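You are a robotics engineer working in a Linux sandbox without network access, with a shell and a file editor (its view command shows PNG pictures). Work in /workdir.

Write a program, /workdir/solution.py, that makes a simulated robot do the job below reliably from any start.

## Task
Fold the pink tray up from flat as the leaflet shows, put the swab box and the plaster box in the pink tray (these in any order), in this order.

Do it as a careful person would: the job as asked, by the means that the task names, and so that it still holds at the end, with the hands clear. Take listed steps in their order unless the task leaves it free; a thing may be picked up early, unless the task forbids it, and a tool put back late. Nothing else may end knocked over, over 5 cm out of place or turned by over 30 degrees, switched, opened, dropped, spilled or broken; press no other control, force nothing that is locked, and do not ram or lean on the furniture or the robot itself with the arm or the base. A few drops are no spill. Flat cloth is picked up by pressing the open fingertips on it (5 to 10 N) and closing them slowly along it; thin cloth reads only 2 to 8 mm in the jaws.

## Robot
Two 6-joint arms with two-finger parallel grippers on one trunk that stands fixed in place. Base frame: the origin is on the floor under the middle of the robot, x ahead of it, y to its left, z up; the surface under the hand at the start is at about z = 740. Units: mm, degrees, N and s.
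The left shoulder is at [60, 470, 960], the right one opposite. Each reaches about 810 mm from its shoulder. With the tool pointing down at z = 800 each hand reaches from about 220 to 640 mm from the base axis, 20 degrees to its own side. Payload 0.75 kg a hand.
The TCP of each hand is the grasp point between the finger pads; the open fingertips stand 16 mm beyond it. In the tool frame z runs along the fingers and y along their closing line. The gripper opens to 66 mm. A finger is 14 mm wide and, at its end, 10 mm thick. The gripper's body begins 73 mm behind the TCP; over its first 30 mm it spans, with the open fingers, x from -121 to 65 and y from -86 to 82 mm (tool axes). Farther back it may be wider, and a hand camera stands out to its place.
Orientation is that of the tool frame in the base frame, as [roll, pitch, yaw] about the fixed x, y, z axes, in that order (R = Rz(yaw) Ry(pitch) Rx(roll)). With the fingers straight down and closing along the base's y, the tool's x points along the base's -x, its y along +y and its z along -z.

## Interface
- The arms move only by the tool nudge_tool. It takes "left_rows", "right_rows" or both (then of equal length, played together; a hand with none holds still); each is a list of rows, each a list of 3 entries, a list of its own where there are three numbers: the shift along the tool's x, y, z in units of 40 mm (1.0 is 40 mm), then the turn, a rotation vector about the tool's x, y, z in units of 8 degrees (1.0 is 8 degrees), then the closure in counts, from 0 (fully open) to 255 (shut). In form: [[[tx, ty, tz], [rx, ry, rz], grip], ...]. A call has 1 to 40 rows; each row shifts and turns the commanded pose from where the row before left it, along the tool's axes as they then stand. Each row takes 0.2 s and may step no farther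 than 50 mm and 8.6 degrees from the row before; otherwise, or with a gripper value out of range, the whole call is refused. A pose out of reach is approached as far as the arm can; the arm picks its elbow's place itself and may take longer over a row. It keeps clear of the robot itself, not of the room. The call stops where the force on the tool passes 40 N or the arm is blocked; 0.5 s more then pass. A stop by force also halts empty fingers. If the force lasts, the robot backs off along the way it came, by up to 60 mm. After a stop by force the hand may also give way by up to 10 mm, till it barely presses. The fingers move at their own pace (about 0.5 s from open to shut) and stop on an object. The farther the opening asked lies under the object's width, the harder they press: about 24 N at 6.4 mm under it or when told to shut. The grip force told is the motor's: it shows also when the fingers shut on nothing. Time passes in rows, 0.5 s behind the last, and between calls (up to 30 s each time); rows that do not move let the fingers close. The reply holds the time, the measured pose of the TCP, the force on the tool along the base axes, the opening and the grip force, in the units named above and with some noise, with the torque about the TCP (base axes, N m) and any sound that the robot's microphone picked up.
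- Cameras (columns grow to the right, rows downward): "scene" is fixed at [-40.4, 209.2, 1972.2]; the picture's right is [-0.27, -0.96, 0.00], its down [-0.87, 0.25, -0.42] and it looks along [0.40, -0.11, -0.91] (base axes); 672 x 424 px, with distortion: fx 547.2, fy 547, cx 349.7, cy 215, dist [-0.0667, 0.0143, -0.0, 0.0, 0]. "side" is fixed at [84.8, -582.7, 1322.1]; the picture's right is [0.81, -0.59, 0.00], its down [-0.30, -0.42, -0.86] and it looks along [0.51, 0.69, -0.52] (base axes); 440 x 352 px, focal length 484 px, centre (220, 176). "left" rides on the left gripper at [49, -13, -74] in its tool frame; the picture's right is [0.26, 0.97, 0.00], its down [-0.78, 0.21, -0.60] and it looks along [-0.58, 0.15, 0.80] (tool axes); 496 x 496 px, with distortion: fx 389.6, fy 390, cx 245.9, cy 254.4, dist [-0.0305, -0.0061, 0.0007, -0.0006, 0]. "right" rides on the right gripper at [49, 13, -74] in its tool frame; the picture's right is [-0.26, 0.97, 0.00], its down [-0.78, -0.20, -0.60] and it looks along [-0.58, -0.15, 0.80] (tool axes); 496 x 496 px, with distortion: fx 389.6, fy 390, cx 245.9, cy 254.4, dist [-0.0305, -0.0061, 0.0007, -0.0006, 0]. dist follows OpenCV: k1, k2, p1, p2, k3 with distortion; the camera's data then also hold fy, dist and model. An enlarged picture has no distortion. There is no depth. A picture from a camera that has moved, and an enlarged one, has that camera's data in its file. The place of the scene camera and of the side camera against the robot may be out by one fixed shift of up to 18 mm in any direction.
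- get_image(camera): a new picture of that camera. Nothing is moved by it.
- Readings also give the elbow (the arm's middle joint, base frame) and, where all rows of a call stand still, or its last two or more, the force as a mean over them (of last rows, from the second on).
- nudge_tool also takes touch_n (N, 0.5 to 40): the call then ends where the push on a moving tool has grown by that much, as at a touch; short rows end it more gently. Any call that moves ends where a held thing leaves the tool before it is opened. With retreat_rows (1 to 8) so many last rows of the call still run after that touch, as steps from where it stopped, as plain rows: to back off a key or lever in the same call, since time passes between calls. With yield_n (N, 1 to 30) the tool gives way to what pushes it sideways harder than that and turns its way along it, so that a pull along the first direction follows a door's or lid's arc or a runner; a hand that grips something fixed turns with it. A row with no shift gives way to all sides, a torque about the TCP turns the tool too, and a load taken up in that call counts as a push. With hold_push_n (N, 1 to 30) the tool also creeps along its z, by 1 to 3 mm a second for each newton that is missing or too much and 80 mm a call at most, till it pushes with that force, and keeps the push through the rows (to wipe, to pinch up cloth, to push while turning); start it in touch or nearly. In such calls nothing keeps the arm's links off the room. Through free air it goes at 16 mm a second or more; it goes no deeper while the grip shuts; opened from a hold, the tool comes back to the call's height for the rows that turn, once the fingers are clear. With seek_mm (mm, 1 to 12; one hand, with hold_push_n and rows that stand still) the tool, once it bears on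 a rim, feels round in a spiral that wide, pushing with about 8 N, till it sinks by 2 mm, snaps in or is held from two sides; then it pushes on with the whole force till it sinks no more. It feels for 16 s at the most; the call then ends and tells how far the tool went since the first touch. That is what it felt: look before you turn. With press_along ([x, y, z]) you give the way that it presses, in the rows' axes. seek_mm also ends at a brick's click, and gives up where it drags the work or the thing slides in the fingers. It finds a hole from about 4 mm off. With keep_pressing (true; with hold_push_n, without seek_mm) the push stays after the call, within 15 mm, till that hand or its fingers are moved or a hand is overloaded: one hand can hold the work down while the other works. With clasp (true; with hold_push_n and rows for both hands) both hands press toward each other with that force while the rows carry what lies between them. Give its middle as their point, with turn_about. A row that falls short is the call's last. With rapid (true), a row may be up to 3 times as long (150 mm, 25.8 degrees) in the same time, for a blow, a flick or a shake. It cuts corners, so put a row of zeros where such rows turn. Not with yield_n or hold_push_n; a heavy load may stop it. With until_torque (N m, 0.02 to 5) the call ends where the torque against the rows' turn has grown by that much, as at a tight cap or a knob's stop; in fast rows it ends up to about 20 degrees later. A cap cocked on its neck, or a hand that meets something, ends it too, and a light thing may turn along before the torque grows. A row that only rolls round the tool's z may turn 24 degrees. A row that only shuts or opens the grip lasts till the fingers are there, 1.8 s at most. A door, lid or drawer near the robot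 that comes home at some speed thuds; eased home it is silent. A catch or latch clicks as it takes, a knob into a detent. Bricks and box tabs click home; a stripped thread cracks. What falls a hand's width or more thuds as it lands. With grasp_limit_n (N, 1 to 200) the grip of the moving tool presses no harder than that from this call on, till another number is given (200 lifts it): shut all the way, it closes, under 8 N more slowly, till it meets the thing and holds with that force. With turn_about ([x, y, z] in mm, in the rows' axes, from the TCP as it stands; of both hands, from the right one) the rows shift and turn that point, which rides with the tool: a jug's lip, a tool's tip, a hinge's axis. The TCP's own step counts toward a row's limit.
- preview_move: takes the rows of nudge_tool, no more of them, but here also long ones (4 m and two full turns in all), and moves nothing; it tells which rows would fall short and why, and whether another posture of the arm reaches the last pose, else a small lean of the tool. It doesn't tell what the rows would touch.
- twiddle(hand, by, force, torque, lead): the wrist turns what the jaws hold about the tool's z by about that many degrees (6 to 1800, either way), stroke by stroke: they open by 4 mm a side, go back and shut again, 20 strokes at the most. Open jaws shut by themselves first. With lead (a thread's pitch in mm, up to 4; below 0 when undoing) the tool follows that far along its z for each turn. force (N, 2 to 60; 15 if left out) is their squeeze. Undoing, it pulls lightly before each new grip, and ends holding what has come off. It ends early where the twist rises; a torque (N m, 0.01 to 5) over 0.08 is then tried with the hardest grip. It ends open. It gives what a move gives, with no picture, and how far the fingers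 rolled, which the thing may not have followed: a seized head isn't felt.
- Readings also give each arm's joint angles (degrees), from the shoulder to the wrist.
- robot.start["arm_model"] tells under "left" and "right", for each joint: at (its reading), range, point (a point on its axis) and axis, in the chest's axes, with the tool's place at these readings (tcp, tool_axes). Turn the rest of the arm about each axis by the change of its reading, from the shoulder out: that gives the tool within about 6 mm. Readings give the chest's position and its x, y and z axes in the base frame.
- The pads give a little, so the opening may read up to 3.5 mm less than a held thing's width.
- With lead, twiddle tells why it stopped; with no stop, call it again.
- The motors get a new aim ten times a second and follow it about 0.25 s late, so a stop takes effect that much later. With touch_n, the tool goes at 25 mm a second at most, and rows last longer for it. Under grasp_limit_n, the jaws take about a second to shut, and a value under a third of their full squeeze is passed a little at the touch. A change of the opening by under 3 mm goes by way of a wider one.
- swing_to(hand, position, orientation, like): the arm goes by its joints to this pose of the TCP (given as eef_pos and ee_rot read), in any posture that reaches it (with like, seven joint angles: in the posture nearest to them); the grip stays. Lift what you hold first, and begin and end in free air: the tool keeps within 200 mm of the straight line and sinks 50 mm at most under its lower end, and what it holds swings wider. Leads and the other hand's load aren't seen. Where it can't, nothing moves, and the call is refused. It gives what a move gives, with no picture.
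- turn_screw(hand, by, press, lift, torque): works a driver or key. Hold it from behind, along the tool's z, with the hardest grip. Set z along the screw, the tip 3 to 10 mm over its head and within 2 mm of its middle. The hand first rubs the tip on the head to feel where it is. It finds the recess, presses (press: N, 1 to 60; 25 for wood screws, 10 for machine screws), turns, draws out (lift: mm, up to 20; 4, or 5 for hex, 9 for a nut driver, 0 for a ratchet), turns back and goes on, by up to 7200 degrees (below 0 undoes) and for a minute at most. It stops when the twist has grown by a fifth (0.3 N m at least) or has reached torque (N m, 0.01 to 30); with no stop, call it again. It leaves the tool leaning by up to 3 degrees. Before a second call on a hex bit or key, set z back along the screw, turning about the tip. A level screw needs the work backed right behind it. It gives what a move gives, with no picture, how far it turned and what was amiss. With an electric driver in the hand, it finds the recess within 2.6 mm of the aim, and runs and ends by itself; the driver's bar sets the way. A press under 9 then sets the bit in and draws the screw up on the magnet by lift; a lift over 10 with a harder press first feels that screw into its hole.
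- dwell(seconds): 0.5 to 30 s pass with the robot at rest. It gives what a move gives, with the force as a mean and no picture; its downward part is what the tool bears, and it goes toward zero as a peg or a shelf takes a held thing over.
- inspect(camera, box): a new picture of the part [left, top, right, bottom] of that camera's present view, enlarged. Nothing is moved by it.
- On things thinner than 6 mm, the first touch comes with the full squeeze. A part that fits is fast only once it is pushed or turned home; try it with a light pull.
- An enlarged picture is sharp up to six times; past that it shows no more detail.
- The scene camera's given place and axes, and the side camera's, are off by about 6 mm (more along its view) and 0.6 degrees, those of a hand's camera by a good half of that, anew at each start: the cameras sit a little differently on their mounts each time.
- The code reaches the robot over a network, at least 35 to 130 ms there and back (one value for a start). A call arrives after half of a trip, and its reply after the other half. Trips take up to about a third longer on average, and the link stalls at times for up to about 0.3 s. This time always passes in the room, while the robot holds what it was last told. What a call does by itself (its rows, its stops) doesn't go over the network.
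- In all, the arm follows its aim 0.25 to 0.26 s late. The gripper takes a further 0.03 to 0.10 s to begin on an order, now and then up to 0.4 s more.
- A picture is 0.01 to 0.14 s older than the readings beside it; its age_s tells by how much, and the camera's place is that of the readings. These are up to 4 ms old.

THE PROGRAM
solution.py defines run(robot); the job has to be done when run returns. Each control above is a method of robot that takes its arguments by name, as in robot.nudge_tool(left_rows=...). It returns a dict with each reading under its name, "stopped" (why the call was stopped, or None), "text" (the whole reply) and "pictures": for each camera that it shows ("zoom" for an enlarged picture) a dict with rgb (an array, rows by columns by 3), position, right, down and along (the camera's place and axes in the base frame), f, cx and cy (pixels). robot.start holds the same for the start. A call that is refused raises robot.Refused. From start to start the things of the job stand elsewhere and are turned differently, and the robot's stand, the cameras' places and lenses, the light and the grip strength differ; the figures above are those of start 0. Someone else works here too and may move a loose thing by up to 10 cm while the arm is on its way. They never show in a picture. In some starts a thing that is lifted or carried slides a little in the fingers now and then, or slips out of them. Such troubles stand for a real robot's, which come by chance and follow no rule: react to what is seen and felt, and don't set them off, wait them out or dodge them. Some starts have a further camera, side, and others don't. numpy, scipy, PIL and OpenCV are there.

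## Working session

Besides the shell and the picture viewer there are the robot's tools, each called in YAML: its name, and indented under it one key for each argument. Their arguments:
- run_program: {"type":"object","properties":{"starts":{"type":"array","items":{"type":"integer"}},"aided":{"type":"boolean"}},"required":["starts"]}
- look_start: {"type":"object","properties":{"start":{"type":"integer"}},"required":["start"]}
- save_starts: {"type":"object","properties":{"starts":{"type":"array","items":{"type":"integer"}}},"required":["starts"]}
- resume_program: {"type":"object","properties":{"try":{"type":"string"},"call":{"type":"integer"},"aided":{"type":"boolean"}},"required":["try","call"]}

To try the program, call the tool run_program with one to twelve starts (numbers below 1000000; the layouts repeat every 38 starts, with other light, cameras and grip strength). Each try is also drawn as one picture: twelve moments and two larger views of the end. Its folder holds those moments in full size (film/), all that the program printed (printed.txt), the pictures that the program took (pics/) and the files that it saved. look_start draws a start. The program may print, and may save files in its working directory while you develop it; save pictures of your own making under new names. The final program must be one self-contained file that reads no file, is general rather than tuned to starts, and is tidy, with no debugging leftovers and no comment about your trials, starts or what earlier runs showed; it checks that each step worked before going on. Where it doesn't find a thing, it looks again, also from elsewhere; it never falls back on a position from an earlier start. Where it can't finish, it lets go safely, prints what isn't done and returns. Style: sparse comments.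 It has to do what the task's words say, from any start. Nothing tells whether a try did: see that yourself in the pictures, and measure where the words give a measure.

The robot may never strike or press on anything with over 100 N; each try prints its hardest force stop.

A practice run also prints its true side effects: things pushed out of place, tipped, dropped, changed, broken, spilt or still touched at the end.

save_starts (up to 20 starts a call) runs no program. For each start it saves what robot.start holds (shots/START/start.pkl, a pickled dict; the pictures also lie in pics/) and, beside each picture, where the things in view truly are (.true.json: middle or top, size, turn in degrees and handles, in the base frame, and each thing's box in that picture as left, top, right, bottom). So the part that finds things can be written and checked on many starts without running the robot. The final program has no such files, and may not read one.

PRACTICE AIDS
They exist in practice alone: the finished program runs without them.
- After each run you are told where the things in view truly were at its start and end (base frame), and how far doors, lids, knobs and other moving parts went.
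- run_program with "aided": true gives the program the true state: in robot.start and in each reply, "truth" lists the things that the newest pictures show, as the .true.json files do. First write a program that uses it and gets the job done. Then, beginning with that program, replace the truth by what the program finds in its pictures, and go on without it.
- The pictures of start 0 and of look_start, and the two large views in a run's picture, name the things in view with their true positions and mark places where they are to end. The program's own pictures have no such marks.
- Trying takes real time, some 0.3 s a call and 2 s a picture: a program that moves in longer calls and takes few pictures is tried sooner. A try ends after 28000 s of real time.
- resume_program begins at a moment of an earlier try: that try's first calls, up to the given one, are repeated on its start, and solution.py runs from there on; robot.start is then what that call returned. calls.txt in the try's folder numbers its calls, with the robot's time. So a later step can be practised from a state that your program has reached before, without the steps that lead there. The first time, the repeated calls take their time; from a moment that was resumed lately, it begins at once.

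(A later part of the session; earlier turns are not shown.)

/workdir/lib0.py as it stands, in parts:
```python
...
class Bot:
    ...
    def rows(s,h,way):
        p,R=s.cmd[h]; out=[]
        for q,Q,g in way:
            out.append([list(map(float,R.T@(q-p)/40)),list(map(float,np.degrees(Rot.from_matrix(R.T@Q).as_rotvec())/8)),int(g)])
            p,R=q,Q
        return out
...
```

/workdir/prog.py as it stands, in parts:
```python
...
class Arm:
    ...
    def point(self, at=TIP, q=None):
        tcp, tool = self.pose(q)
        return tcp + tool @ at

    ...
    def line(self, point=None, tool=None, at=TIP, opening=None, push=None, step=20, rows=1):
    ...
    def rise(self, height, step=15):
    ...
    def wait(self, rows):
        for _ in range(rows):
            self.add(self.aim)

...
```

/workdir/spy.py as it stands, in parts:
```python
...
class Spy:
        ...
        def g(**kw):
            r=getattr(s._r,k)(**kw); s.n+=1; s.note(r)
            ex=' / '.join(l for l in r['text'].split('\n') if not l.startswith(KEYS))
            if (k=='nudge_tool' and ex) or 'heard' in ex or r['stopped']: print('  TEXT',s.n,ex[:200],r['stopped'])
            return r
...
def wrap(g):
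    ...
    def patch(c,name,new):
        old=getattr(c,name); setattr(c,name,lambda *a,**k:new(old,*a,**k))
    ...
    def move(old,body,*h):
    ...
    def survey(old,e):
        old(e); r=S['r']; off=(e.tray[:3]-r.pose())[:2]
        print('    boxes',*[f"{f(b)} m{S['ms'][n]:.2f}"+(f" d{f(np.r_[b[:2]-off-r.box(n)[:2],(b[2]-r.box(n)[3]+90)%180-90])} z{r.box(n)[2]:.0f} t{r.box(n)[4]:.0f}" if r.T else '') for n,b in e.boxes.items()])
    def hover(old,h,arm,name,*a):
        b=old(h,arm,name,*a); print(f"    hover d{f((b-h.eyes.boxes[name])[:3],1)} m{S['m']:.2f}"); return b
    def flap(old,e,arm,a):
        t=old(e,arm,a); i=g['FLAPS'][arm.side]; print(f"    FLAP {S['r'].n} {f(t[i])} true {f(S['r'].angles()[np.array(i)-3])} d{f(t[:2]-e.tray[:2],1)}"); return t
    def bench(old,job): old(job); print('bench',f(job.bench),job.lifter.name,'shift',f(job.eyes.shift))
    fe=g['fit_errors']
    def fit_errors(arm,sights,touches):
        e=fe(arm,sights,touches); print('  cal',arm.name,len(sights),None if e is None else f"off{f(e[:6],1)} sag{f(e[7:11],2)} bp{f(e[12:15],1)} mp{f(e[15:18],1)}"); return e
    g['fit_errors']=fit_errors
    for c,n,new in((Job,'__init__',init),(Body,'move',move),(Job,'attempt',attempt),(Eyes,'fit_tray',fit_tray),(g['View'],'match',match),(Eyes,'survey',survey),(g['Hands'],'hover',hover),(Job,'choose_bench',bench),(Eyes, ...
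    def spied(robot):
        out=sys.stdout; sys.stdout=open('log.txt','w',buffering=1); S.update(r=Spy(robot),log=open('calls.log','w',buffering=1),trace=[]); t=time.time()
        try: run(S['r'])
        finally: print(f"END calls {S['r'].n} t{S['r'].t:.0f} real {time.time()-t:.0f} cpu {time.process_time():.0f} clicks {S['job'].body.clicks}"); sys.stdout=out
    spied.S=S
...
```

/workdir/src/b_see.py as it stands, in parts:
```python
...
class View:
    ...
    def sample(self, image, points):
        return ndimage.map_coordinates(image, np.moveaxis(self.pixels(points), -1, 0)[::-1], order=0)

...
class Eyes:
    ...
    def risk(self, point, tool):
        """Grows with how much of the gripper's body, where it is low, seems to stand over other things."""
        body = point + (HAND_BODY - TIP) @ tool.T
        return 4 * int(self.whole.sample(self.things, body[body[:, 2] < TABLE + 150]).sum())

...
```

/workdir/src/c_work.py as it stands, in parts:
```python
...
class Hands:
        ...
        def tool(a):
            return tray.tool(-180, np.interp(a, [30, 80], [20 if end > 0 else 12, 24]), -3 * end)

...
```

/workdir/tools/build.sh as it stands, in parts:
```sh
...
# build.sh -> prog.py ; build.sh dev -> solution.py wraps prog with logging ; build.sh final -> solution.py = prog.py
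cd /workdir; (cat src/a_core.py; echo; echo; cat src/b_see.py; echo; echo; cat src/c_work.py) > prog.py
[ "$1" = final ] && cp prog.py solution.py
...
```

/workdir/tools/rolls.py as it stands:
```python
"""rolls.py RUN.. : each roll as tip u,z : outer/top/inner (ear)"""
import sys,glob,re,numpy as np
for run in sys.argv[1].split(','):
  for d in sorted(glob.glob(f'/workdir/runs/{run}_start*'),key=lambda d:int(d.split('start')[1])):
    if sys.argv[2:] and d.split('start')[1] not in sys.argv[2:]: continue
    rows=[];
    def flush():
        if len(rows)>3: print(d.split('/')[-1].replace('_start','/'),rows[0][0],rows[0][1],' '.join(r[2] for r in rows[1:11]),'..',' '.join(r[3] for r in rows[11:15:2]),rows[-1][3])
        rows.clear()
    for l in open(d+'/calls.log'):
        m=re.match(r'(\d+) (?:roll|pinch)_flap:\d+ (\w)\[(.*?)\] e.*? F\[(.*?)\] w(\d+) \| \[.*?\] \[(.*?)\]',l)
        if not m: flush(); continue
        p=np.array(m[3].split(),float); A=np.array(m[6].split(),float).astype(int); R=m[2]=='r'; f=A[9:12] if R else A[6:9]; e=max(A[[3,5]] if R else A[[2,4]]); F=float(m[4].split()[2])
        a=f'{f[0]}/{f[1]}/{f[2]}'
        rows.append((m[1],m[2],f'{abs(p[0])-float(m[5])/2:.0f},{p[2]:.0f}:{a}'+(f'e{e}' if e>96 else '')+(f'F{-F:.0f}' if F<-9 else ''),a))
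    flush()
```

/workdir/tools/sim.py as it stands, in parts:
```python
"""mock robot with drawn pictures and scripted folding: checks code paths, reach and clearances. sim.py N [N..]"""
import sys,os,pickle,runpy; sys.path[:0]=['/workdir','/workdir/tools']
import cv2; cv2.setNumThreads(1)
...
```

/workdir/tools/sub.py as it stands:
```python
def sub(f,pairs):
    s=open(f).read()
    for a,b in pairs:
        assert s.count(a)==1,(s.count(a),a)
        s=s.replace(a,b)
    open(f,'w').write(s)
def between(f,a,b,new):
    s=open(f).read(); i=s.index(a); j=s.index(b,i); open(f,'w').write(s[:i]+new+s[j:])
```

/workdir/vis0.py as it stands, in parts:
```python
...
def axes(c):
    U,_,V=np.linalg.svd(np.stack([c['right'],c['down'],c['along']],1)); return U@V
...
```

```bash
cd /workdir; cat > /tmp/e3.py <<'E'
import sys; sys.path.insert(0,'/workdir/tools')
from sub import sub,between
sub('src/b_see.py',[("return 4 * int(self.whole.sample(self.things","return 6 * int(self.whole.sample(self.things")])
sub('spy.py',[("    fe=g['fit_errors']\n","""    import os,re
    m=re.search(r'start(\\d+)',os.getcwd()); mode=int(m[1])//38 if m else 0
    def pinch(old,h,arm,tray):
        if mode not in(3,4) or arm.side>0 or S.get('forced'): return old(h,arm,tray)
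        S['forced']=1; print('FORCED failure',mode)
        if mode==3: arm.line(tray(88.4,0,16),tray.tool(90),opening=9,rows=6); arm.wait(2); h.move('left the tool')
        arm.line(arm.point(q=arm.aim)-8*tray.axes[:,0]+8*g['Z'],opening=66,rows=3); arm.wait(2); h.move('left the tool'); arm.rise(85); h.move()
    patch(g['Hands'],'pinch_flap',pinch)
    fe=g['fit_errors']
""")])
sub('tools/rolls.py',[("(?:roll|pinch)_flap:","(?:roll_flap|pinch_flap|roll_along|close_flap|pinch):"),("for r in rows[1:11]),'..',' '.join(r[3] for r in rows[11:15:2])","for r in rows[2:14]),'..',' '.join(r[3] for r in rows[14:18:2])")])
E
python /tmp/e3.py && tools/build.sh dev; python -c "import solution"
```

```text
(no output)
```

run_program:
  starts: [2,28,3,29,6,114,153,119,7,8,10,12]
  aided: true

```text
start 2: the program crashed; ended at 324 s after 157 calls; force stops 1, the hardest at 40 N; side effects: none; picture: runs/059_start2/film.png
truly, at the start (base frame, mm): pink tray middle [371.0, 73.0, 741.0], turned -122.0 degrees; swab box middle [528.0, -28.0, 758.0], turned 172.0 degrees; pink tray inside top [374.0, 70.0, 742.0], turned -122.0 degrees; plaster box middle [536.0, -208.0, 758.0], turned -13.0 degrees; pink tray front wall middle [299.0, 117.0, 741.0], turned to 0.0 degrees (shut 90.0, open 0.0); pink tray left front ear middle [360.0, 214.0, 741.0], turned to 0.0 degrees (shut 90.0, open 0.0); pink tray left outer wall middle [431.0, 170.0, 741.0], turned to 0.0 degrees (shut 90.0, open 0.0); pink tray right back ear middle [381.0, -69.0, 741.0], turned to 0.0 degrees (shut 90.0, open 0.0); pink tray right inner wall middle [284.0, -69.0, 741.0], turned to 0.0 degrees (shut 90.0, open 0.0); pink tray right wall top middle [297.0, -47.0, 741.0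], turned to 0.0 degrees (shut 90.0, open 0.0); pink tray left wall top middle [444.0, 192.0, 741.0], turned to 0.0 degrees (shut 90.0, open 0.0); pink tray right front ear middle [240.0, 18.0, 741.0], turned to 0.0 degrees (shut 90.0, open 0.0); pink tray right outer wall middle [311.0, -25.0, 741.0], turned to 0.0 degrees (shut 90.0, open 0.0); pink tray back wall middle [443.0, 28.0, 741.0], turned to -0.0 degrees (shut 90.0, open 0.0); sale burst middle [480.0, 325.0, 812.0], turned -90.0 degrees; pink tray left inner wall middle [457.0, 214.0, 741.0], turned to 0.0 degrees (shut 90.0, open 0.0)
truly, at the end (base frame, mm): pink tray middle [387.0, -31.0, 741.0], turned -89.0 degrees; swab box middle [569.0, -57.0, 758.0], turned 172.0 degrees; pink tray inside top [391.0, -31.0, 742.0], turned -89.0 degrees; plaster box middle [536.0, -208.0, 758.0], turned -13.0 degrees; pink tray back wall middle [472.0, -29.0, 742.0], turned to 1.3 degrees (shut 90.0, open 0.0); pink tray front wall middle [323.0, -32.0, 764.0], turned to 83.1 degrees (shut 90.0, open 0.0); pink tray left outer wall middle [385.0, 83.0, 741.0], turned to 0.9 degrees (shut 90.0, open 0.0); pink tray right back ear middle [472.0, -144.0, 742.0], turned to 0.4 degrees (shut 90.0, open 0.0); pink tray left back ear middle [468.0, 86.0, 742.0], turned to 1.3 degrees (shut 90.0, open 0.0); pink tray left wall top middle [384.0, 109.0, 742.0], turned to 0.1 degrees (shut 90.0, open 0.0); pink tray left front ear middle [307.0, 78.0, 761.0], turned to -32.5 degrees (shut 90.0, open 0.0); pink tray right outer wall middle [389.0, -146.0, 741.0], turned to 0.3 degrees (shut 90.0, open 0.0); pink tray left inner wall middle [384.0, 135.0, 742.0], turned to 0.0 degrees (shut 90.0, open 0.0); pink tray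 right front ear middle [313.0, -144.0, 761.0], turned to -30.1 degrees (shut 90.0, open 0.0); pink tray right wall top middle [390.0, -171.0, 741.0], turned to 0.5 degrees (shut 90.0, open 0.0); pink tray right inner wall middle [391.0, -197.0, 742.0], turned to -0.0 degrees (shut 90.0, open 0.0)
truly, parts that move: pink tray front wall turns from 90 (shut) to 0 (open) degrees: 0 at the start, 0 to 156.1 on the way, 83.1 at the end; pink tray left front ear turns from 90 (shut) to 0 (open) degrees: 0 at the start, -44.3 to 0.1 on the way, -32.5 at the end; pink tray left outer wall turns from 90 (shut) to 0 (open) degrees: 0 at the start, 0 to 0.9 on the way, 0.9 at the end; pink tray right back ear turns from 90 (shut) to 0 (open) degrees: 0 at the start, 0 to 0.5 on the way, 0.4 at the end; pink tray right inner wall turns from 90 (shut) to 0 (open) degrees: 0 at the start, 0 to 0.1 on the way, -0 at the end; pink tray right wall top turns from 90 (shut) to 0 (open) degrees: 0 at the start, 0 to 1.4 on the way, 0.5 at the end; pink tray left wall top turns from 90 (shut) to 0 (open) degrees: 0 at the start, 0 to 0.1 on the way, 0.1 at the end; pink tray right front ear turns from 90 (shut) to 0 (open) degrees: 0 at the start, -44.3 to 0 on the way, -30.1 at the end
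Traceback (most recent call last):
  File "/workdir/spy.py", line 75, in spied
    try: run(S['r'])
         ~~~^^^^^^^^
  File "solution.py", line 1387, in run
    job.fold()
    ~~~~~~~~^^
  File "solution.py", line 1326, in fold
    self.raise_wall(end)
    ~~~~~~~~~~~~~~~^^^^^
  File "solution.py", line 1268, in raise_wall
    self.stroke(self.hands.lift_wall, self.lifter, end, next(preloads), scans=scans, peek=peek)
    ~~~~~~~~~~~^^^^^^^^^^^^^^^^^^^^^^^^^^^^^^^^^^^^^^^^^^^^^^^^^^^^^^^^^^^^^^^^^^^^^^^^^^^^^^^^
  File "solution.py", line 1245, in stroke
    trouble, slant = self.attempt(stroke, *arguments), None
                     ~~~~~~~~~~~~^^^^^^^^^^^^^^^^^^^^
  File "/workdir/spy.py", line 32, in <lambda>
    old=getattr(c,name); setattr(c,name,lambda *a,**k:new(old,*a,**k))
                                                      ~~~^^^^^^^^^^^^
  File "/workdir/spy.py", line 45, in attempt
    ok=old(job,stroke,*args); tr=np.array(S['trace'] or [r.angles()]); ch=np.flatnonzero(np.ptp(tr,axis=0)>9)
  File "solution.py", line 1154, in attempt
    stroke(*arguments)
    ~~~~~~^^^^^^^^^^^^
  File "solution.py", line 896, in lift_wall
    self.lift_edge(arm, edge, tool, at, self.eyes.tray[WALLS[end]], 72, preload, -2 * tray.axes[:, 0], 6.5)
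    ~~~~~~~~~~~~~~^^^^^^^^^^^^^^^^^^^^^^^^^^^^^^^^^^^^^^^^^^^^^^^^^^^^^^^^^^^^^^^^^^^^^^^^^^^^^^^^^^^^^^^^^
  File "solution.py", line 876, in lift_edge
    self.move()
    ~~~~~~~~~^^
  File "/workdir/spy.py", line 32, in <lambda>
    old=getattr(c,name); setattr(c,name,lambda *a,**k:new(old,*a,**k))
                                                      ~~~^^^^^^^^^^^^
  File "/workdir/spy.py", line 37, in move
    try: return old(body,*h)
                ~~~^^^^^^^^^
  File "solution.py", line 287, in move
    self.move(jolts=0)
    ~~~~~~~~~^^^^^^^^^
  File "/workdir/spy.py", line 32, in <lambda>
    old=getattr(c,name); setattr(c,name,lambda *a,**k:new(old,*a,**k))
                                                      ~~~^^^^^^^^^^^^
TypeError: wrap.<locals>.move() got an unexpected keyword argument 'jolts'

start 28: the program crashed; ended at 1173 s after 448 calls; force stops 1, the hardest at 40 N; side effects: st tray is still touched; st tray right front ear is still touched; st tray right inner is still touched; picture: runs/059_start28/film.png
truly, at the start (base frame, mm): pink tray middle [417.0, -59.0, 741.0], turned -58.0 degrees; swab box middle [613.0, 89.0, 758.0], turned -171.0 degrees; pink tray inside top [420.0, -57.0, 742.0], turned -58.0 degrees; plaster box middle [599.0, -103.0, 759.0], turned 59.0 degrees; pink tray right front ear middle [406.0, -200.0, 741.0], turned to 0.0 degrees (shut 90.0, open 0.0); pink tray front wall middle [345.0, -103.0, 741.0], turned to -0.0 degrees (shut 90.0, open 0.0); pink tray right outer wall middle [477.0, -156.0, 741.0], turned to 0.0 degrees (shut 90.0, open 0.0); pink tray right wall top middle [490.0, -178.0, 741.0], turned to 0.0 degrees (shut 90.0, open 0.0); pink tray right inner wall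 middle [504.0, -200.0, 741.0], turned to 0.0 degrees (shut 90.0, open 0.0); pink tray right back ear middle [548.0, -113.0, 741.0], turned to -0.0 degrees (shut 90.0, open 0.0); pink tray left front ear middle [286.0, -4.0, 741.0], turned to -0.0 degrees (shut 90.0, open 0.0); pink tray back wall middle [489.0, -15.0, 741.0], turned to -0.0 degrees (shut 90.0, open 0.0); pink tray left outer wall middle [357.0, 39.0, 741.0], turned to 0.0 degrees (shut 90.0, open 0.0); figure zero tile middle [336.0, 437.0, 776.0], turned -90.0 degrees; figure rail middle [442.0, 470.0, 759.0], turned -88.0 degrees; pink tray left wall top middle [343.0, 61.0, 741.0], turned to 0.0 degrees (shut 90.0, open 0.0)
truly, at the end (base frame, mm): pink tray middle [390.0, -44.0, 741.0], turned -84.0 degrees; swab box middle [613.0, 89.0, 758.0], turned -171.0 degrees; pink tray inside top [394.0, -43.0, 742.0], turned -84.0 degrees; plaster box middle [568.0, -156.0, 758.0], turned 64.0 degrees; pink tray right inner wall middle [401.0, -153.0, 743.0], turned to 24.2 degrees (shut 90.0, open 0.0); pink tray right outer wall middle [401.0, -158.0, 741.0], turned to 0.1 degrees (shut 90.0, open 0.0); pink tray right front ear middle [359.0, -128.0, 767.0], turned to 107.1 degrees (shut 90.0, open 0.0); pink tray right back ear middle [437.0, -124.0, 767.0], turned to 97.6 degrees (shut 90.0, open 0.0); pink tray right wall top middle [403.0, -179.0, 742.0], turned to 155.7 degrees (shut 90.0, open 0.0); pink tray left back ear middle [420.0, 49.0, 767.0], turned to 87.8 degrees (shut 90.0, open 0.0); pink tray left front ear middle [343.0, 43.0, 767.0], turned to 84.1 degrees (shut 90.0, open 0.0); pink tray back wall middle [455.0, -37.0, 764.0], turned to 79.6 degrees (shut 90.0, open 0.0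); pink tray left outer wall middle [379.0, 70.0, 741.0], turned to 0.2 degrees (shut 90.0, open 0.0); pink tray front wall middle [326.0, -50.0, 764.0], turned to 81.4 degrees (shut 90.0, open 0.0); pink tray left wall top middle [376.0, 96.0, 741.0], turned to 0.1 degrees (shut 90.0, open 0.0); pink tray left inner wall middle [374.0, 121.0, 741.0], turned to -0.0 degrees (shut 90.0, open 0.0)
truly, parts that move: pink tray right front ear turns from 90 (shut) to 0 (open) degrees: 0 at the start, -35.8 to 172 on the way, 107.1 at the end; pink tray front wall turns from 90 (shut) to 0 (open) degrees: -0 at the start, -0 to 153.7 on the way, 81.4 at the end; pink tray right outer wall turns from 90 (shut) to 0 (open) degrees: 0 at the start, -0.2 to 32.3 on the way, 0.1 at the end; pink tray right wall top turns from 90 (shut) to 0 (open) degrees: 0 at the start, -0.1 to 157.3 on the way, 155.7 at the end; pink tray right inner wall turns from 90 (shut) to 0 (open) degrees: 0 at the start, -1.6 to 24.2 on the way, 24.2 at the end; pink tray right back ear turns from 90 (shut) to 0 (open) degrees: -0 at the start, -26.2 to 170 on the way, 97.6 at the end; pink tray left front ear turns from 90 (shut) to 0 (open) degrees: -0 at the start, -35.8 to 156.7 on the way, 84.1 at the end; pink tray back wall turns from 90 (shut) to 0 (open) degrees: -0 at the start, -0.1 to 149.9 on the way, 79.6 at the end
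_module_as_main
  File "<frozen runpy>", line 88, in _run_code
  File "/workdir/spy.py", line 75, in spied
    try: run(S['r'])
         ~~~^^^^^^^^
  File "solution.py", line 1387, in run
    job.fold()
    ~~~~~~~~^^
  File "solution.py", line 1334, in fold
    self.close_side(side)
    ~~~~~~~~~~~~~~~^^^^^^
  File "solution.py", line 1305, in close_side
    self.stroke(self.hands.roll_flap, arm, **look)
    ~~~~~~~~~~~^^^^^^^^^^^^^^^^^^^^^^^^^^^^^^^^^^^
  File "solution.py", line 1245, in stroke
    trouble, slant = self.attempt(stroke, *arguments), None
                     ~~~~~~~~~~~~^^^^^^^^^^^^^^^^^^^^
  File "/workdir/spy.py", line 32, in <lambda>
    old=getattr(c,name); setattr(c,name,lambda *a,**k:new(old,*a,**k))
                                                      ~~~^^^^^^^^^^^^
  File "/workdir/spy.py", line 45, in attempt
    ok=old(job,stroke,*args); tr=np.array(S['trace'] or [r.angles()]); ch=np.flatnonzero(np.ptp(tr,axis=0)>9)
  File "solution.py", line 1154, in attempt
    stroke(*arguments)
    ~~~~~~^^^^^^^^^^^^
  File "solution.py", line 1013, in roll_flap
    self.pinch_flap(arm, tray)
    ~~~~~~~~~~~~~~~^^^^^^^^^^^
  File "/workdir/spy.py", line 32, in <lambda>
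    old=getattr(c,name); setattr(c,name,lambda *a,**k:new(old,*a,**k))
                                                      ~~~^^^^^^^^^^^^
  File "/workdir/spy.py", line 63, in pinch
    if mode not in(3,4) or arm.side>0 or S.get('forced'): return old(h,arm,tray)
                                                                 ~~~^^^^^^^^^^^^
  File "solution.py", line 1047, in pinch_flap
    then(4, opening=4)
    ~~~~^^^^^^^^^^^^^^
  File "solution.py", line 1038, in then
    self.move('left the tool')
    ~~~~~~~~~^^^^^^^^^^^^^^^^^
  File "/workdir/spy.py", line 32, in <lambda>
    old=getattr(c,name); setattr(c,name,lambda *a,**k:new(old,*a,**k))
                                                      ~~~^^^^^^^^^^^^
  File "/workdir/spy.py", line 37, in move
    try: return old(body,*h)
                ~~~^^^^^^^^^
  File "solution.py", line 287, in move
    self.move(jolts=0)
    ~~~~~~~~~^^^^^^^^^
  File "/workdir/spy.py", line 32, in <lambda>
    old=getattr(c,name); setattr(c,name,lambda *a,**k:new(old,*a,**k))
                                                      ~~~^^^^^^^^^^^^
TypeError: wrap.<locals>.move() got an unexpected keyword argument 'jolts'

start 3: the program crashed; ended at 365 s after 152 calls; force stops 1, the hardest at 40 N; side effects: st tray back is still touched; picture: runs/059_start3/film.png
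truly, at the start (base frame, mm): pink tray middle [364.0, -29.0, 741.0], turned -122.0 degrees; swab box middle [549.0, 246.0, 758.0], turned 117.0 degrees; pink tray inside top [368.0, -31.0, 742.0], turned -122.0 degrees; plaster box middle [580.0, 50.0, 758.0], turned 173.0 degrees; pink tray right outer wall middle [304.0, -126.0, 741.0], turned to 0.0 degrees (shut 90.0, open 0.0); pink tray right wall top middle [290.0, -148.0, 741.0], turned to 0.0 degrees (shut 90.0, open 0.0); pink tray right back ear middle [374.0, -171.0, 741.0], turned to 0.0 degrees (shut 90.0, open 0.0); pink tray back wall middle [436.0, -74.0, 741.0], turned to -0.0 degrees (shut 90.0, open 0.0); pink tray right inner wall middle [276.0, -170.0, 741.0], turned to 0.0 degrees (shut 90.0, open 0.0); pink tray right front ear middle [233.0, -83.0, 741.0], turned to 0.0 degrees (shut 90.0, open 0.0); pink tray front wall middle [293.0, 16.0, 741.0], turned to 0.0 degrees (shut 90.0, open 0.0); pink tray left outer wall middle [425.0, 68.0, 741.0], turned to 0.0 degrees (shut 90.0, open 0.0); pink tray left front ear middle [355.0, 113.0, 741.0], turned to 0.0 degrees (shut 90.0, open 0.0); pink tray left back ear middle [496.0, 24.0, 741.0], turned to 0.0 degrees (shut 90.0, open 0.0); black travel pack middle [427.0, -320.0, 776.0], turned 94.0 degrees; pink tray left inner wall middle [452.0, 111.0, 741.0], turned to 0.0 degrees (shut 90.0, open 0.0)
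truly, at the end (base frame, mm): pink tray middle [394.0, 54.0, 741.0], turned -91.0 degrees; swab box middle [549.0, 246.0, 758.0], turned 117.0 degrees; pink tray inside top [398.0, 54.0, 742.0], turned -91.0 degrees; plaster box middle [580.0, 50.0, 758.0], turned 173.0 degrees; pink tray back wall middle [435.0, 54.0, 754.0], turned to 146.7 degrees (shut 90.0, open 0.0); pink tray front wall middle [330.0, 55.0, 764.0], turned to 83.0 degrees (shut 90.0, open 0.0); pink tray left back ear middle [445.0, 166.0, 764.0], turned to -28.6 degrees (shut 90.0, open 0.0); pink tray right outer wall middle [393.0, -60.0, 741.0], turned to 0.4 degrees (shut 90.0, open 0.0); pink tray right front ear middle [315.0, -56.0, 761.0], turned to -32.1 degrees (shut 90.0, open 0.0); pink tray left outer wall middle [395.0, 169.0, 741.0], turned to 0.2 degrees (shut 90.0, open 0.0); pink tray right wall top middle [393.0, -86.0, 741.0], turned to 0.2 degrees (shut 90.0, open 0.0); pink tray right back ear middle [442.0, -58.0, 764.0], turned to -28.6 degrees (shut 90.0, open 0.0); pink tray left wall top middle [395.0, 195.0, 741.0], turned to 0.2 degrees (shut 90.0, open 0.0); pink tray right inner wall middle [392.0, -111.0, 742.0], turned to 0.0 degrees (shut 90.0, open 0.0); pink tray left inner wall middle [395.0, 220.0, 741.0], turned to 0.0 degrees (shut 90.0, open 0.0); pink tray left front ear middle [318.0, 166.0, 761.0], turned to -30.8 degrees (shut 90.0, open 0.0)
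truly, parts that move: pink tray right outer wall turns from 90 (shut) to 0 (open) degrees: 0 at the start, 0 to 0.6 on the way, 0.4 at the end; pink tray right wall top turns from 90 (shut) to 0 (open) degrees: 0 at the start, 0 to 0.5 on the way, 0.2 at the end; pink tray right back ear turns from 90 (shut) to 0 (open) degrees: 0 at the start, -30.2 to 0.6 on the way, -28.6 at the end; pink tray back wall turns from 90 (shut) to 0 (open) degrees: -0 at the start, -0 to 151.9 on the way, 146.7 at the end; pink tray right inner wall turns from 90 (shut) to 0 (open) degrees: 0 at the start, 0 to 0.1 on the way, 0 at the end; pink tray right front ear turns from 90 (shut) to 0 (open) degrees: 0 at the start, -43.8 to 0 on the way, -32.1 at the end; pink tray front wall turns from 90 (shut) to 0 (open) degrees: 0 at the start, 0 to 155.8 on the way, 83 at the end; pink tray left outer wall turns from 90 (shut) to 0 (open) degrees: 0 at the start, 0 to 0.3 on the way, 0.2 at the end
Traceback (most recent call last):
  File "/workdir/spy.py", line 75, in spied
    try: run(S['r'])
         ~~~^^^^^^^^
  File "solution.py", line 1387, in run
    job.fold()
    ~~~~~~~~^^
  File "solution.py", line 1326, in fold
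    self.raise_wall(end)
    ~~~~~~~~~~~~~~~^^^^^
  File "solution.py", line 1271, in raise_wall
    self.stroke(self.hands.fold_wall, self.lifter, end, over, peek=peek,
    ~~~~~~~~~~~^^^^^^^^^^^^^^^^^^^^^^^^^^^^^^^^^^^^^^^^^^^^^^^^^^^^^^^^^
  File "solution.py", line 1245, in stroke
    trouble, slant = self.attempt(stroke, *arguments), None
                     ~~~~~~~~~~~~^^^^^^^^^^^^^^^^^^^^
  File "/workdir/spy.py", line 32, in <lambda>
    old=getattr(c,name); setattr(c,name,lambda *a,**k:new(old,*a,**k))
                                                      ~~~^^^^^^^^^^^^
  File "/workdir/spy.py", line 45, in attempt
    ok=old(job,stroke,*args); tr=np.array(S['trace'] or [r.angles()]); ch=np.flatnonzero(np.ptp(tr,axis=0)>9)
  File "solution.py", line 1154, in attempt
    stroke(*arguments)
    ~~~~~~^^^^^^^^^^^^
  File "solution.py", line 916, in fold_wall
    self.move()
    ~~~~~~~~~^^
  File "/workdir/spy.py", line 32, in <lambda>
    old=getattr(c,name); setattr(c,name,lambda *a,**k:new(old,*a,**k))
                                                      ~~~^^^^^^^^^^^^
  File "/workdir/spy.py", line 37, in move
    try: return old(body,*h)
                ~~~^^^^^^^^^
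  File "solution.py", line 287, in move
    self.move(jolts=0)
    ~~~~~~~~~^^^^^^^^^
  File "/workdir/spy.py", line 32, in <lambda>
    old=getattr(c,name); setattr(c,name,lambda *a,**k:new(old,*a,**k))
                                                      ~~~^^^^^^^^^^^^
TypeError: wrap.<locals>.move() got an unexpected keyword argument 'jolts'

start 29: the program crashed; ended at 374 s after 165 calls; force stops 1, the hardest at 40 N; side effects: none; picture: runs/059_start29/film.png
truly, at the start (base frame, mm): pink tray middle [401.0, 109.0, 741.0], turned -109.0 degrees; swab box middle [558.0, 20.0, 758.0], turned -12.0 degrees; pink tray inside top [404.0, 108.0, 742.0], turned -109.0 degrees; plaster box middle [517.0, 282.0, 760.0], turned -180.0 degrees; sale burst middle [480.0, 425.0, 812.0], turned -90.0 degrees; black lane ticket middle [287.0, -478.0, 766.0], turned -90.0 degrees; yellow travel pack middle [422.0, -435.0, 776.0], turned -85.0 degrees; figure two tile middle [287.0, 452.0, 776.0], turned -90.0 degrees; blue travel pack middle [527.0, -435.0, 776.0], turned -94.0 degrees; pink tray left inner wall middle [455.0, 265.0, 741.0], turned to -0.0 degrees (shut 90.0, open 0.0); figure seven tile middle [287.0, 519.0, 776.0], turned -90.0 degrees; yellow lane ticket middle [287.0, -402.0, 766.0], turned -90.0 degrees; pink tray left wall top middle [447.0, 241.0, 741.0], turned to -0.0 degrees (shut 90.0, open 0.0); pink tray left front ear middle [360.0, 245.0, 741.0], turned to -0.0 degrees (shut 90.0, open 0.0); pink tray left outer wall middle [438.0, 217.0, 741.0], turned to -0.0 degrees (shut 90.0, open 0.0); figure zero tile middle [287.0, 587.0, 776.0], turned -90.0 degrees
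truly, at the end (base frame, mm): pink tray middle [386.0, 42.0, 741.0], turned -92.0 degrees; swab box middle [558.0, 20.0, 758.0], turned -12.0 degrees; pink tray inside top [390.0, 42.0, 742.0], turned -92.0 degrees; plaster box middle [505.0, 253.0, 758.0], turned 177.0 degrees; pink tray back wall middle [470.0, 40.0, 741.0], turned to -0.2 degrees (shut 90.0, open 0.0); pink tray front wall middle [322.0, 44.0, 764.0], turned to 83.4 degrees (shut 90.0, open 0.0); pink tray right outer wall middle [382.0, -72.0, 741.0], turned to 0.6 degrees (shut 90.0, open 0.0); pink tray left back ear middle [472.0, 155.0, 741.0], turned to 0.3 degrees (shut 90.0, open 0.0); pink tray right back ear middle [465.0, -75.0, 741.0], turned to 0.0 degrees (shut 90.0, open 0.0); pink tray right wall top middle [381.0, -98.0, 742.0], turned to 0.5 degrees (shut 90.0, open 0.0); pink tray right front ear middle [304.0, -66.0, 761.0], turned to -34.0 degrees (shut 90.0, open 0.0); pink tray left outer wall middle [389.0, 157.0, 741.0], turned to 0.3 degrees (shut 90.0, open 0.0); pink tray right inner wall middle [381.0, -123.0, 742.0], turned to 0.1 degrees (shut 90.0, open 0.0); pink tray left front ear middle [312.0, 156.0, 761.0], turned to -32.0 degrees (shut 90.0, open 0.0); pink tray left wall top middle [390.0, 182.0, 741.0], turned to -0.1 degrees (shut 90.0, open 0.0); pink tray left inner wall middle [391.0, 208.0, 741.0], turned to 0.0 degrees (shut 90.0, open 0.0)
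truly, parts that move: pink tray left inner wall turns from 90 (shut) to 0 (open) degrees: -0 at the start, -0.1 to 0.1 on the way, 0 at the end; pink tray left wall top turns from 90 (shut) to 0 (open) degrees: -0 at the start, -0.1 to 0.1 on the way, -0.1 at the end; pink tray left front ear turns from 90 (shut) to 0 (open) degrees: -0 at the start, -54.8 to -0 on the way, -32 at the end; pink tray left outer wall turns from 90 (shut) to 0 (open) degrees: -0 at the start, -0 to 0.4 on the way, 0.3 at the end; pink tray left back ear turns from 90 (shut) to 0 (open) degrees: 0 at the start, 0 to 0.5 on the way, 0.3 at the end; pink tray front wall turns from 90 (shut) to 0 (open) degrees: -0 at the start, -0 to 158.8 on the way, 83.4 at the end; pink tray right front ear turns from 90 (shut) to 0 (open) degrees: -0 at the start, -54.8 to -0 on the way, -34 at the end; pink tray back wall turns from 90 (shut) to 0 (open) degrees: 0 at the start, -0.2 to 0.5 on the way, -0.2 at the end
Traceback (most recent call last):
  File "/workdir/spy.py", line 75, in spied
    try: run(S['r'])
         ~~~^^^^^^^^
  File "solution.py", line 1387, in run
    job.fold()
    ~~~~~~~~^^
  File "solution.py", line 1326, in fold
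    self.raise_wall(end)
    ~~~~~~~~~~~~~~~^^^^^
  File "solution.py", line 1268, in raise_wall
    self.stroke(self.hands.lift_wall, self.lifter, end, next(preloads), scans=scans, peek=peek)
    ~~~~~~~~~~~^^^^^^^^^^^^^^^^^^^^^^^^^^^^^^^^^^^^^^^^^^^^^^^^^^^^^^^^^^^^^^^^^^^^^^^^^^^^^^^^
  File "solution.py", line 1245, in stroke
    trouble, slant = self.attempt(stroke, *arguments), None
                     ~~~~~~~~~~~~^^^^^^^^^^^^^^^^^^^^
  File "/workdir/spy.py", line 32, in <lambda>
    old=getattr(c,name); setattr(c,name,lambda *a,**k:new(old,*a,**k))
                                                      ~~~^^^^^^^^^^^^
  File "/workdir/spy.py", line 45, in attempt
    ok=old(job,stroke,*args); tr=np.array(S['trace'] or [r.angles()]); ch=np.flatnonzero(np.ptp(tr,axis=0)>9)
  File "solution.py", line 1154, in attempt
    stroke(*arguments)
    ~~~~~~^^^^^^^^^^^^
  File "solution.py", line 896, in lift_wall
    self.lift_edge(arm, edge, tool, at, self.eyes.tray[WALLS[end]], 72, preload, -2 * tray.axes[:, 0], 6.5)
    ~~~~~~~~~~~~~~^^^^^^^^^^^^^^^^^^^^^^^^^^^^^^^^^^^^^^^^^^^^^^^^^^^^^^^^^^^^^^^^^^^^^^^^^^^^^^^^^^^^^^^^^
  File "solution.py", line 876, in lift_edge
    self.move()
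    ~~~~~~~~~^^
  File "/workdir/spy.py", line 32, in <lambda>
    old=getattr(c,name); setattr(c,name,lambda *a,**k:new(old,*a,**k))
                                                      ~~~^^^^^^^^^^^^
  File "/workdir/spy.py", line 37, in move
    try: return old(body,*h)
                ~~~^^^^^^^^^
  File "solution.py", line 287, in move
    self.move(jolts=0)
    ~~~~~~~~~^^^^^^^^^
  File "/workdir/spy.py", line 32, in <lambda>
    old=getattr(c,name); setattr(c,name,lambda *a,**k:new(old,*a,**k))
                                                      ~~~^^^^^^^^^^^^
TypeError: wrap.<locals>.move() got an unexpected keyword argument 'jolts'

start 6: the program crashed; ended at 920 s after 350 calls; force stops 1, the hardest at 40 N; side effects: st tray is still touched; st tray left side is still touched; picture: runs/059_start6/film.png
truly, at the start (base frame, mm): pink tray middle [328.0, 20.0, 741.0], turned 63.0 degrees; swab box middle [537.0, 87.0, 758.0], turned -66.0 degrees; pink tray inside top [325.0, 22.0, 742.0], turned 63.0 degrees; plaster box middle [531.0, -84.0, 758.0], turned 91.0 degrees; sale burst middle [480.0, 325.0, 812.0], turned -90.0 degrees; pink tray right inner wall middle [404.0, 168.0, 741.0], turned to 0.0 degrees (shut 90.0, open 0.0); pink tray right wall top middle [392.0, 145.0, 741.0], turned to 0.0 degrees (shut 90.0, open 0.0); pink tray right back ear middle [307.0, 161.0, 741.0], turned to 0.0 degrees (shut 90.0, open 0.0); pink tray right outer wall middle [380.0, 122.0, 741.0], turned to 0.0 degrees (shut 90.0, open 0.0); figure two tile middle [287.0, 352.0, 776.0], turned -90.0 degrees; pink tray left front ear middle [350.0, -120.0, 741.0], turned to 0.0 degrees (shut 90.0, open 0.0); pink tray left outer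 wall middle [276.0, -82.0, 741.0], turned to 0.0 degrees (shut 90.0, open 0.0); pink tray left wall top middle [264.0, -105.0, 741.0], turned to 0.0 degrees (shut 90.0, open 0.0); pink tray right front ear middle [454.0, 85.0, 741.0], turned to 0.0 degrees (shut 90.0, open 0.0); pink tray left inner wall middle [253.0, -127.0, 741.0], turned to 0.0 degrees (shut 90.0, open 0.0); pink tray front wall middle [403.0, -18.0, 741.0], turned to 0.0 degrees (shut 90.0, open 0.0)
truly, at the end (base frame, mm): pink tray middle [404.0, -49.0, 741.0], turned 94.0 degrees; swab box middle [565.0, 107.0, 758.0], turned -66.0 degrees; pink tray inside top [400.0, -50.0, 742.0], turned 94.0 degrees; plaster box middle [561.0, -124.0, 758.0], turned 89.0 degrees; pink tray left outer wall middle [411.0, -164.0, 742.0], turned to 1.3 degrees (shut 90.0, open 0.0); pink tray left back ear middle [372.0, -142.0, 766.0], turned to 86.0 degrees (shut 90.0, open 0.0); pink tray left front ear middle [449.0, -139.0, 768.0], turned to 82.5 degrees (shut 90.0, open 0.0); pink tray left wall top middle [412.0, -188.0, 744.0], turned to 59.8 degrees (shut 90.0, open 0.0); pink tray left inner wall middle [413.0, -200.0, 767.0], turned to 1.1 degrees (shut 90.0, open 0.0); pink tray right back ear middle [361.0, 39.0, 766.0], turned to 85.5 degrees (shut 90.0, open 0.0); pink tray right front ear middle [437.0, 43.0, 768.0], turned to 87.1 degrees (shut 90.0, open 0.0); pink tray right outer wall middle [396.0, 65.0, 741.0], turned to 0.1 degrees (shut 90.0, open 0.0); pink tray back wall middle [340.0, -53.0, 764.0], turned to 83.4 degrees (shut 90.0, open 0.0); pink tray front wall middle [469.0, -45.0, 764.0], turned to 78.8 degrees (shut 90.0, open 0.0); pink tray right wall top middle [395.0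, 91.0, 741.0], turned to -0.0 degrees (shut 90.0, open 0.0); pink tray right inner wall middle [393.0, 116.0, 741.0], turned to -0.0 degrees (shut 90.0, open 0.0)
truly, parts that move: pink tray right inner wall turns from 90 (shut) to 0 (open) degrees: 0 at the start, 0 to 0 on the way, -0 at the end; pink tray right wall top turns from 90 (shut) to 0 (open) degrees: 0 at the start, 0 to 0.1 on the way, -0 at the end; pink tray right back ear turns from 90 (shut) to 0 (open) degrees: 0 at the start, -50.4 to 162.6 on the way, 85.5 at the end; pink tray right outer wall turns from 90 (shut) to 0 (open) degrees: 0 at the start, -0.1 to 0.7 on the way, 0.1 at the end; pink tray left front ear turns from 90 (shut) to 0 (open) degrees: 0 at the start, -27.7 to 169.9 on the way, 82.5 at the end; pink tray left outer wall turns from 90 (shut) to 0 (open) degrees: 0 at the start, -0.1 to 28.4 on the way, 1.3 at the end; pink tray left wall top turns from 90 (shut) to 0 (open) degrees: 0 at the start, 0 to 115.7 on the way, 59.8 at the end; pink tray right front ear turns from 90 (shut) to 0 (open) degrees: 0 at the start, -27.7 to 163.1 on the way, 87.1 at the end
_module_as_main
  File "<frozen runpy>", line 88, in _run_code
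  File "/workdir/spy.py", line 75, in spied
    try: run(S['r'])
         ~~~^^^^^^^^
  File "solution.py", line 1387, in run
    job.fold()
    ~~~~~~~~^^
  File "solution.py", line 1334, in fold
    self.close_side(side)
    ~~~~~~~~~~~~~~~^^^^^^
  File "solution.py", line 1305, in close_side
    self.stroke(self.hands.roll_flap, arm, **look)
    ~~~~~~~~~~~^^^^^^^^^^^^^^^^^^^^^^^^^^^^^^^^^^^
  File "solution.py", line 1245, in stroke
    trouble, slant = self.attempt(stroke, *arguments), None
                     ~~~~~~~~~~~~^^^^^^^^^^^^^^^^^^^^
  File "/workdir/spy.py", line 32, in <lambda>
    old=getattr(c,name); setattr(c,name,lambda *a,**k:new(old,*a,**k))
                                                      ~~~^^^^^^^^^^^^
  File "/workdir/spy.py", line 45, in attempt
    ok=old(job,stroke,*args); tr=np.array(S['trace'] or [r.angles()]); ch=np.flatnonzero(np.ptp(tr,axis=0)>9)
  File "solution.py", line 1154, in attempt
    stroke(*arguments)
    ~~~~~~^^^^^^^^^^^^
  File "solution.py", line 1013, in roll_flap
    self.pinch_flap(arm, tray)
    ~~~~~~~~~~~~~~~^^^^^^^^^^^
  File "/workdir/spy.py", line 32, in <lambda>
    old=getattr(c,name); setattr(c,name,lambda *a,**k:new(old,*a,**k))
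                                                      ~~~^^^^^^^^^^^^
  File "/workdir/spy.py", line 63, in pinch
    if mode not in(3,4) or arm.side>0 or S.get('forced'): return old(h,arm,tray)
                                                                 ~~~^^^^^^^^^^^^
  File "solution.py", line 1047, in pinch_flap
    then(4, opening=4)
    ~~~~^^^^^^^^^^^^^^
  File "solution.py", line 1038, in then
    self.move('left the tool')
    ~~~~~~~~~^^^^^^^^^^^^^^^^^
  File "/workdir/spy.py", line 32, in <lambda>
    old=getattr(c,name); setattr(c,name,lambda *a,**k:new(old,*a,**k))
                                                      ~~~^^^^^^^^^^^^
  File "/workdir/spy.py", line 37, in move
    try: return old(body,*h)
                ~~~^^^^^^^^^
  File "solution.py", line 287, in move
    self.move(jolts=0)
    ~~~~~~~~~^^^^^^^^^
  File "/workdir/spy.py", line 32, in <lambda>
    old=getattr(c,name); setattr(c,name,lambda *a,**k:new(old,*a,**k))
                                                      ~~~^^^^^^^^^^^^
TypeError: wrap.<locals>.move() got an unexpected keyword argument 'jolts'

start 114: the program crashed; ended at 1379 s after 536 calls; force stops 4, the hardest at 40 N; side effects: st tray is still touched; st tray right inner is still touched; picture: runs/059_start114/film.png
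truly, at the start (base frame, mm): pink tray middle [391.0, 91.0, 741.0], turned -112.0 degrees; swab box middle [544.0, 10.0, 758.0], turned 144.0 degrees; pink tray inside top [394.0, 90.0, 742.0], turned -112.0 degrees; plaster box middle [542.0, -135.0, 758.0], turned -24.0 degrees; sale burst middle [480.0, 375.0, 812.0], turned -90.0 degrees; pink tray left front ear middle [358.0, 229.0, 741.0], turned to 0.0 degrees (shut 90.0, open 0.0); pink tray left outer wall middle [434.0, 197.0, 741.0], turned to 0.0 degrees (shut 90.0, open 0.0); pink tray left wall top middle [444.0, 221.0, 741.0], turned to 0.0 degrees (shut 90.0, open 0.0); pink tray front wall middle [312.0, 124.0, 741.0], turned to 0.0 degrees (shut 90.0, open 0.0); pink tray left inner wall middle [454.0, 245.0, 741.0], turned to 0.0 degrees (shut 90.0, open 0.0); yellow travel pack middle [422.0, -485.0, 776.0], turned -85.0 degrees; black lane ticket middle [287.0, -528.0, 766.0], turned -90.0 degrees; figure two tile middle [287.0, 402.0, 776.0], turned -90.0 degrees; pink tray left back ear middle [511.0, 166.0, 741.0], turned to 0.0 degrees (shut 90.0, open 0.0); blue travel pack middle [527.0, -485.0, 776.0], turned -94.0 degrees; pink tray back wall middle [469.0, 59.0, 741.0], turned to -0.0 degrees (shut 90.0, open 0.0)
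truly, at the end (base frame, mm): pink tray middle [390.0, 19.0, 741.0], turned -92.0 degrees; swab box middle [561.0, -12.0, 758.0], turned 144.0 degrees; pink tray inside top [394.0, 19.0, 742.0], turned -92.0 degrees; plaster box middle [542.0, -135.0, 758.0], turned -24.0 degrees; pink tray right inner wall middle [387.0, -91.0, 743.0], turned to 33.9 degrees (shut 90.0, open 0.0); pink tray right outer wall middle [387.0, -95.0, 741.0], turned to 0.0 degrees (shut 90.0, open 0.0); pink tray right front ear middle [348.0, -72.0, 767.0], turned to 81.4 degrees (shut 90.0, open 0.0); pink tray right back ear middle [426.0, -71.0, 767.0], turned to 88.3 degrees (shut 90.0, open 0.0); pink tray right wall top middle [386.0, -117.0, 742.0], turned to 146.9 degrees (shut 90.0, open 0.0); pink tray left back ear middle [431.0, 107.0, 767.0], turned to 89.4 degrees (shut 90.0, open 0.0); pink tray left front ear middle [353.0, 109.0, 768.0], turned to 90.1 degrees (shut 90.0, open 0.0); pink tray back wall middle [455.0, 17.0, 764.0], turned to 80.0 degrees (shut 90.0, open 0.0); pink tray front wall middle [324.0, 21.0, 764.0], turned to 79.6 degrees (shut 90.0, open 0.0); pink tray left outer wall middle [393.0, 134.0, 741.0], turned to 0.6 degrees (shut 90.0, open 0.0); pink tray left wall top middle [394.0, 159.0, 742.0], turned to -0.2 degrees (shut 90.0, open 0.0); pink tray left inner wall middle [394.0, 185.0, 742.0], turned to -0.2 degrees (shut 90.0, open 0.0)
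truly, parts that move: pink tray left front ear turns from 90 (shut) to 0 (open) degrees: 0 at the start, -45.5 to 171.5 on the way, 90.1 at the end; pink tray left outer wall turns from 90 (shut) to 0 (open) degrees: 0 at the start, 0 to 1 on the way, 0.6 at the end; pink tray left wall top turns from 90 (shut) to 0 (open) degrees: 0 at the start, -0.3 to 0 on the way, -0.2 at the end; pink tray front wall turns from 90 (shut) to 0 (open) degrees: 0 at the start, 0 to 156.2 on the way, 79.6 at the end; pink tray left inner wall turns from 90 (shut) to 0 (open) degrees: 0 at the start, -0.2 to 0 on the way, -0.2 at the end; pink tray left back ear turns from 90 (shut) to 0 (open) degrees: 0 at the start, -32.6 to 168.4 on the way, 89.4 at the end; pink tray back wall turns from 90 (shut) to 0 (open) degrees: -0 at the start, -0 to 152.3 on the way, 80 at the end; pink tray right front ear turns from 90 (shut) to 0 (open) degrees: 0 at the start, -45.5 to 164.8 on the way, 81.4 at the end
_module_as_main
  File "<frozen runpy>", line 88, in _run_code
  File "/workdir/spy.py", line 75, in spied
    try: run(S['r'])
         ~~~^^^^^^^^
  File "solution.py", line 1387, in run
    job.fold()
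    ~~~~~~~~^^
  File "solution.py", line 1334, in fold
    self.close_side(side)
    ~~~~~~~~~~~~~~~^^^^^^
  File "solution.py", line 1305, in close_side
    self.stroke(self.hands.roll_flap, arm, **look)
    ~~~~~~~~~~~^^^^^^^^^^^^^^^^^^^^^^^^^^^^^^^^^^^
  File "solution.py", line 1245, in stroke
    trouble, slant = self.attempt(stroke, *arguments), None
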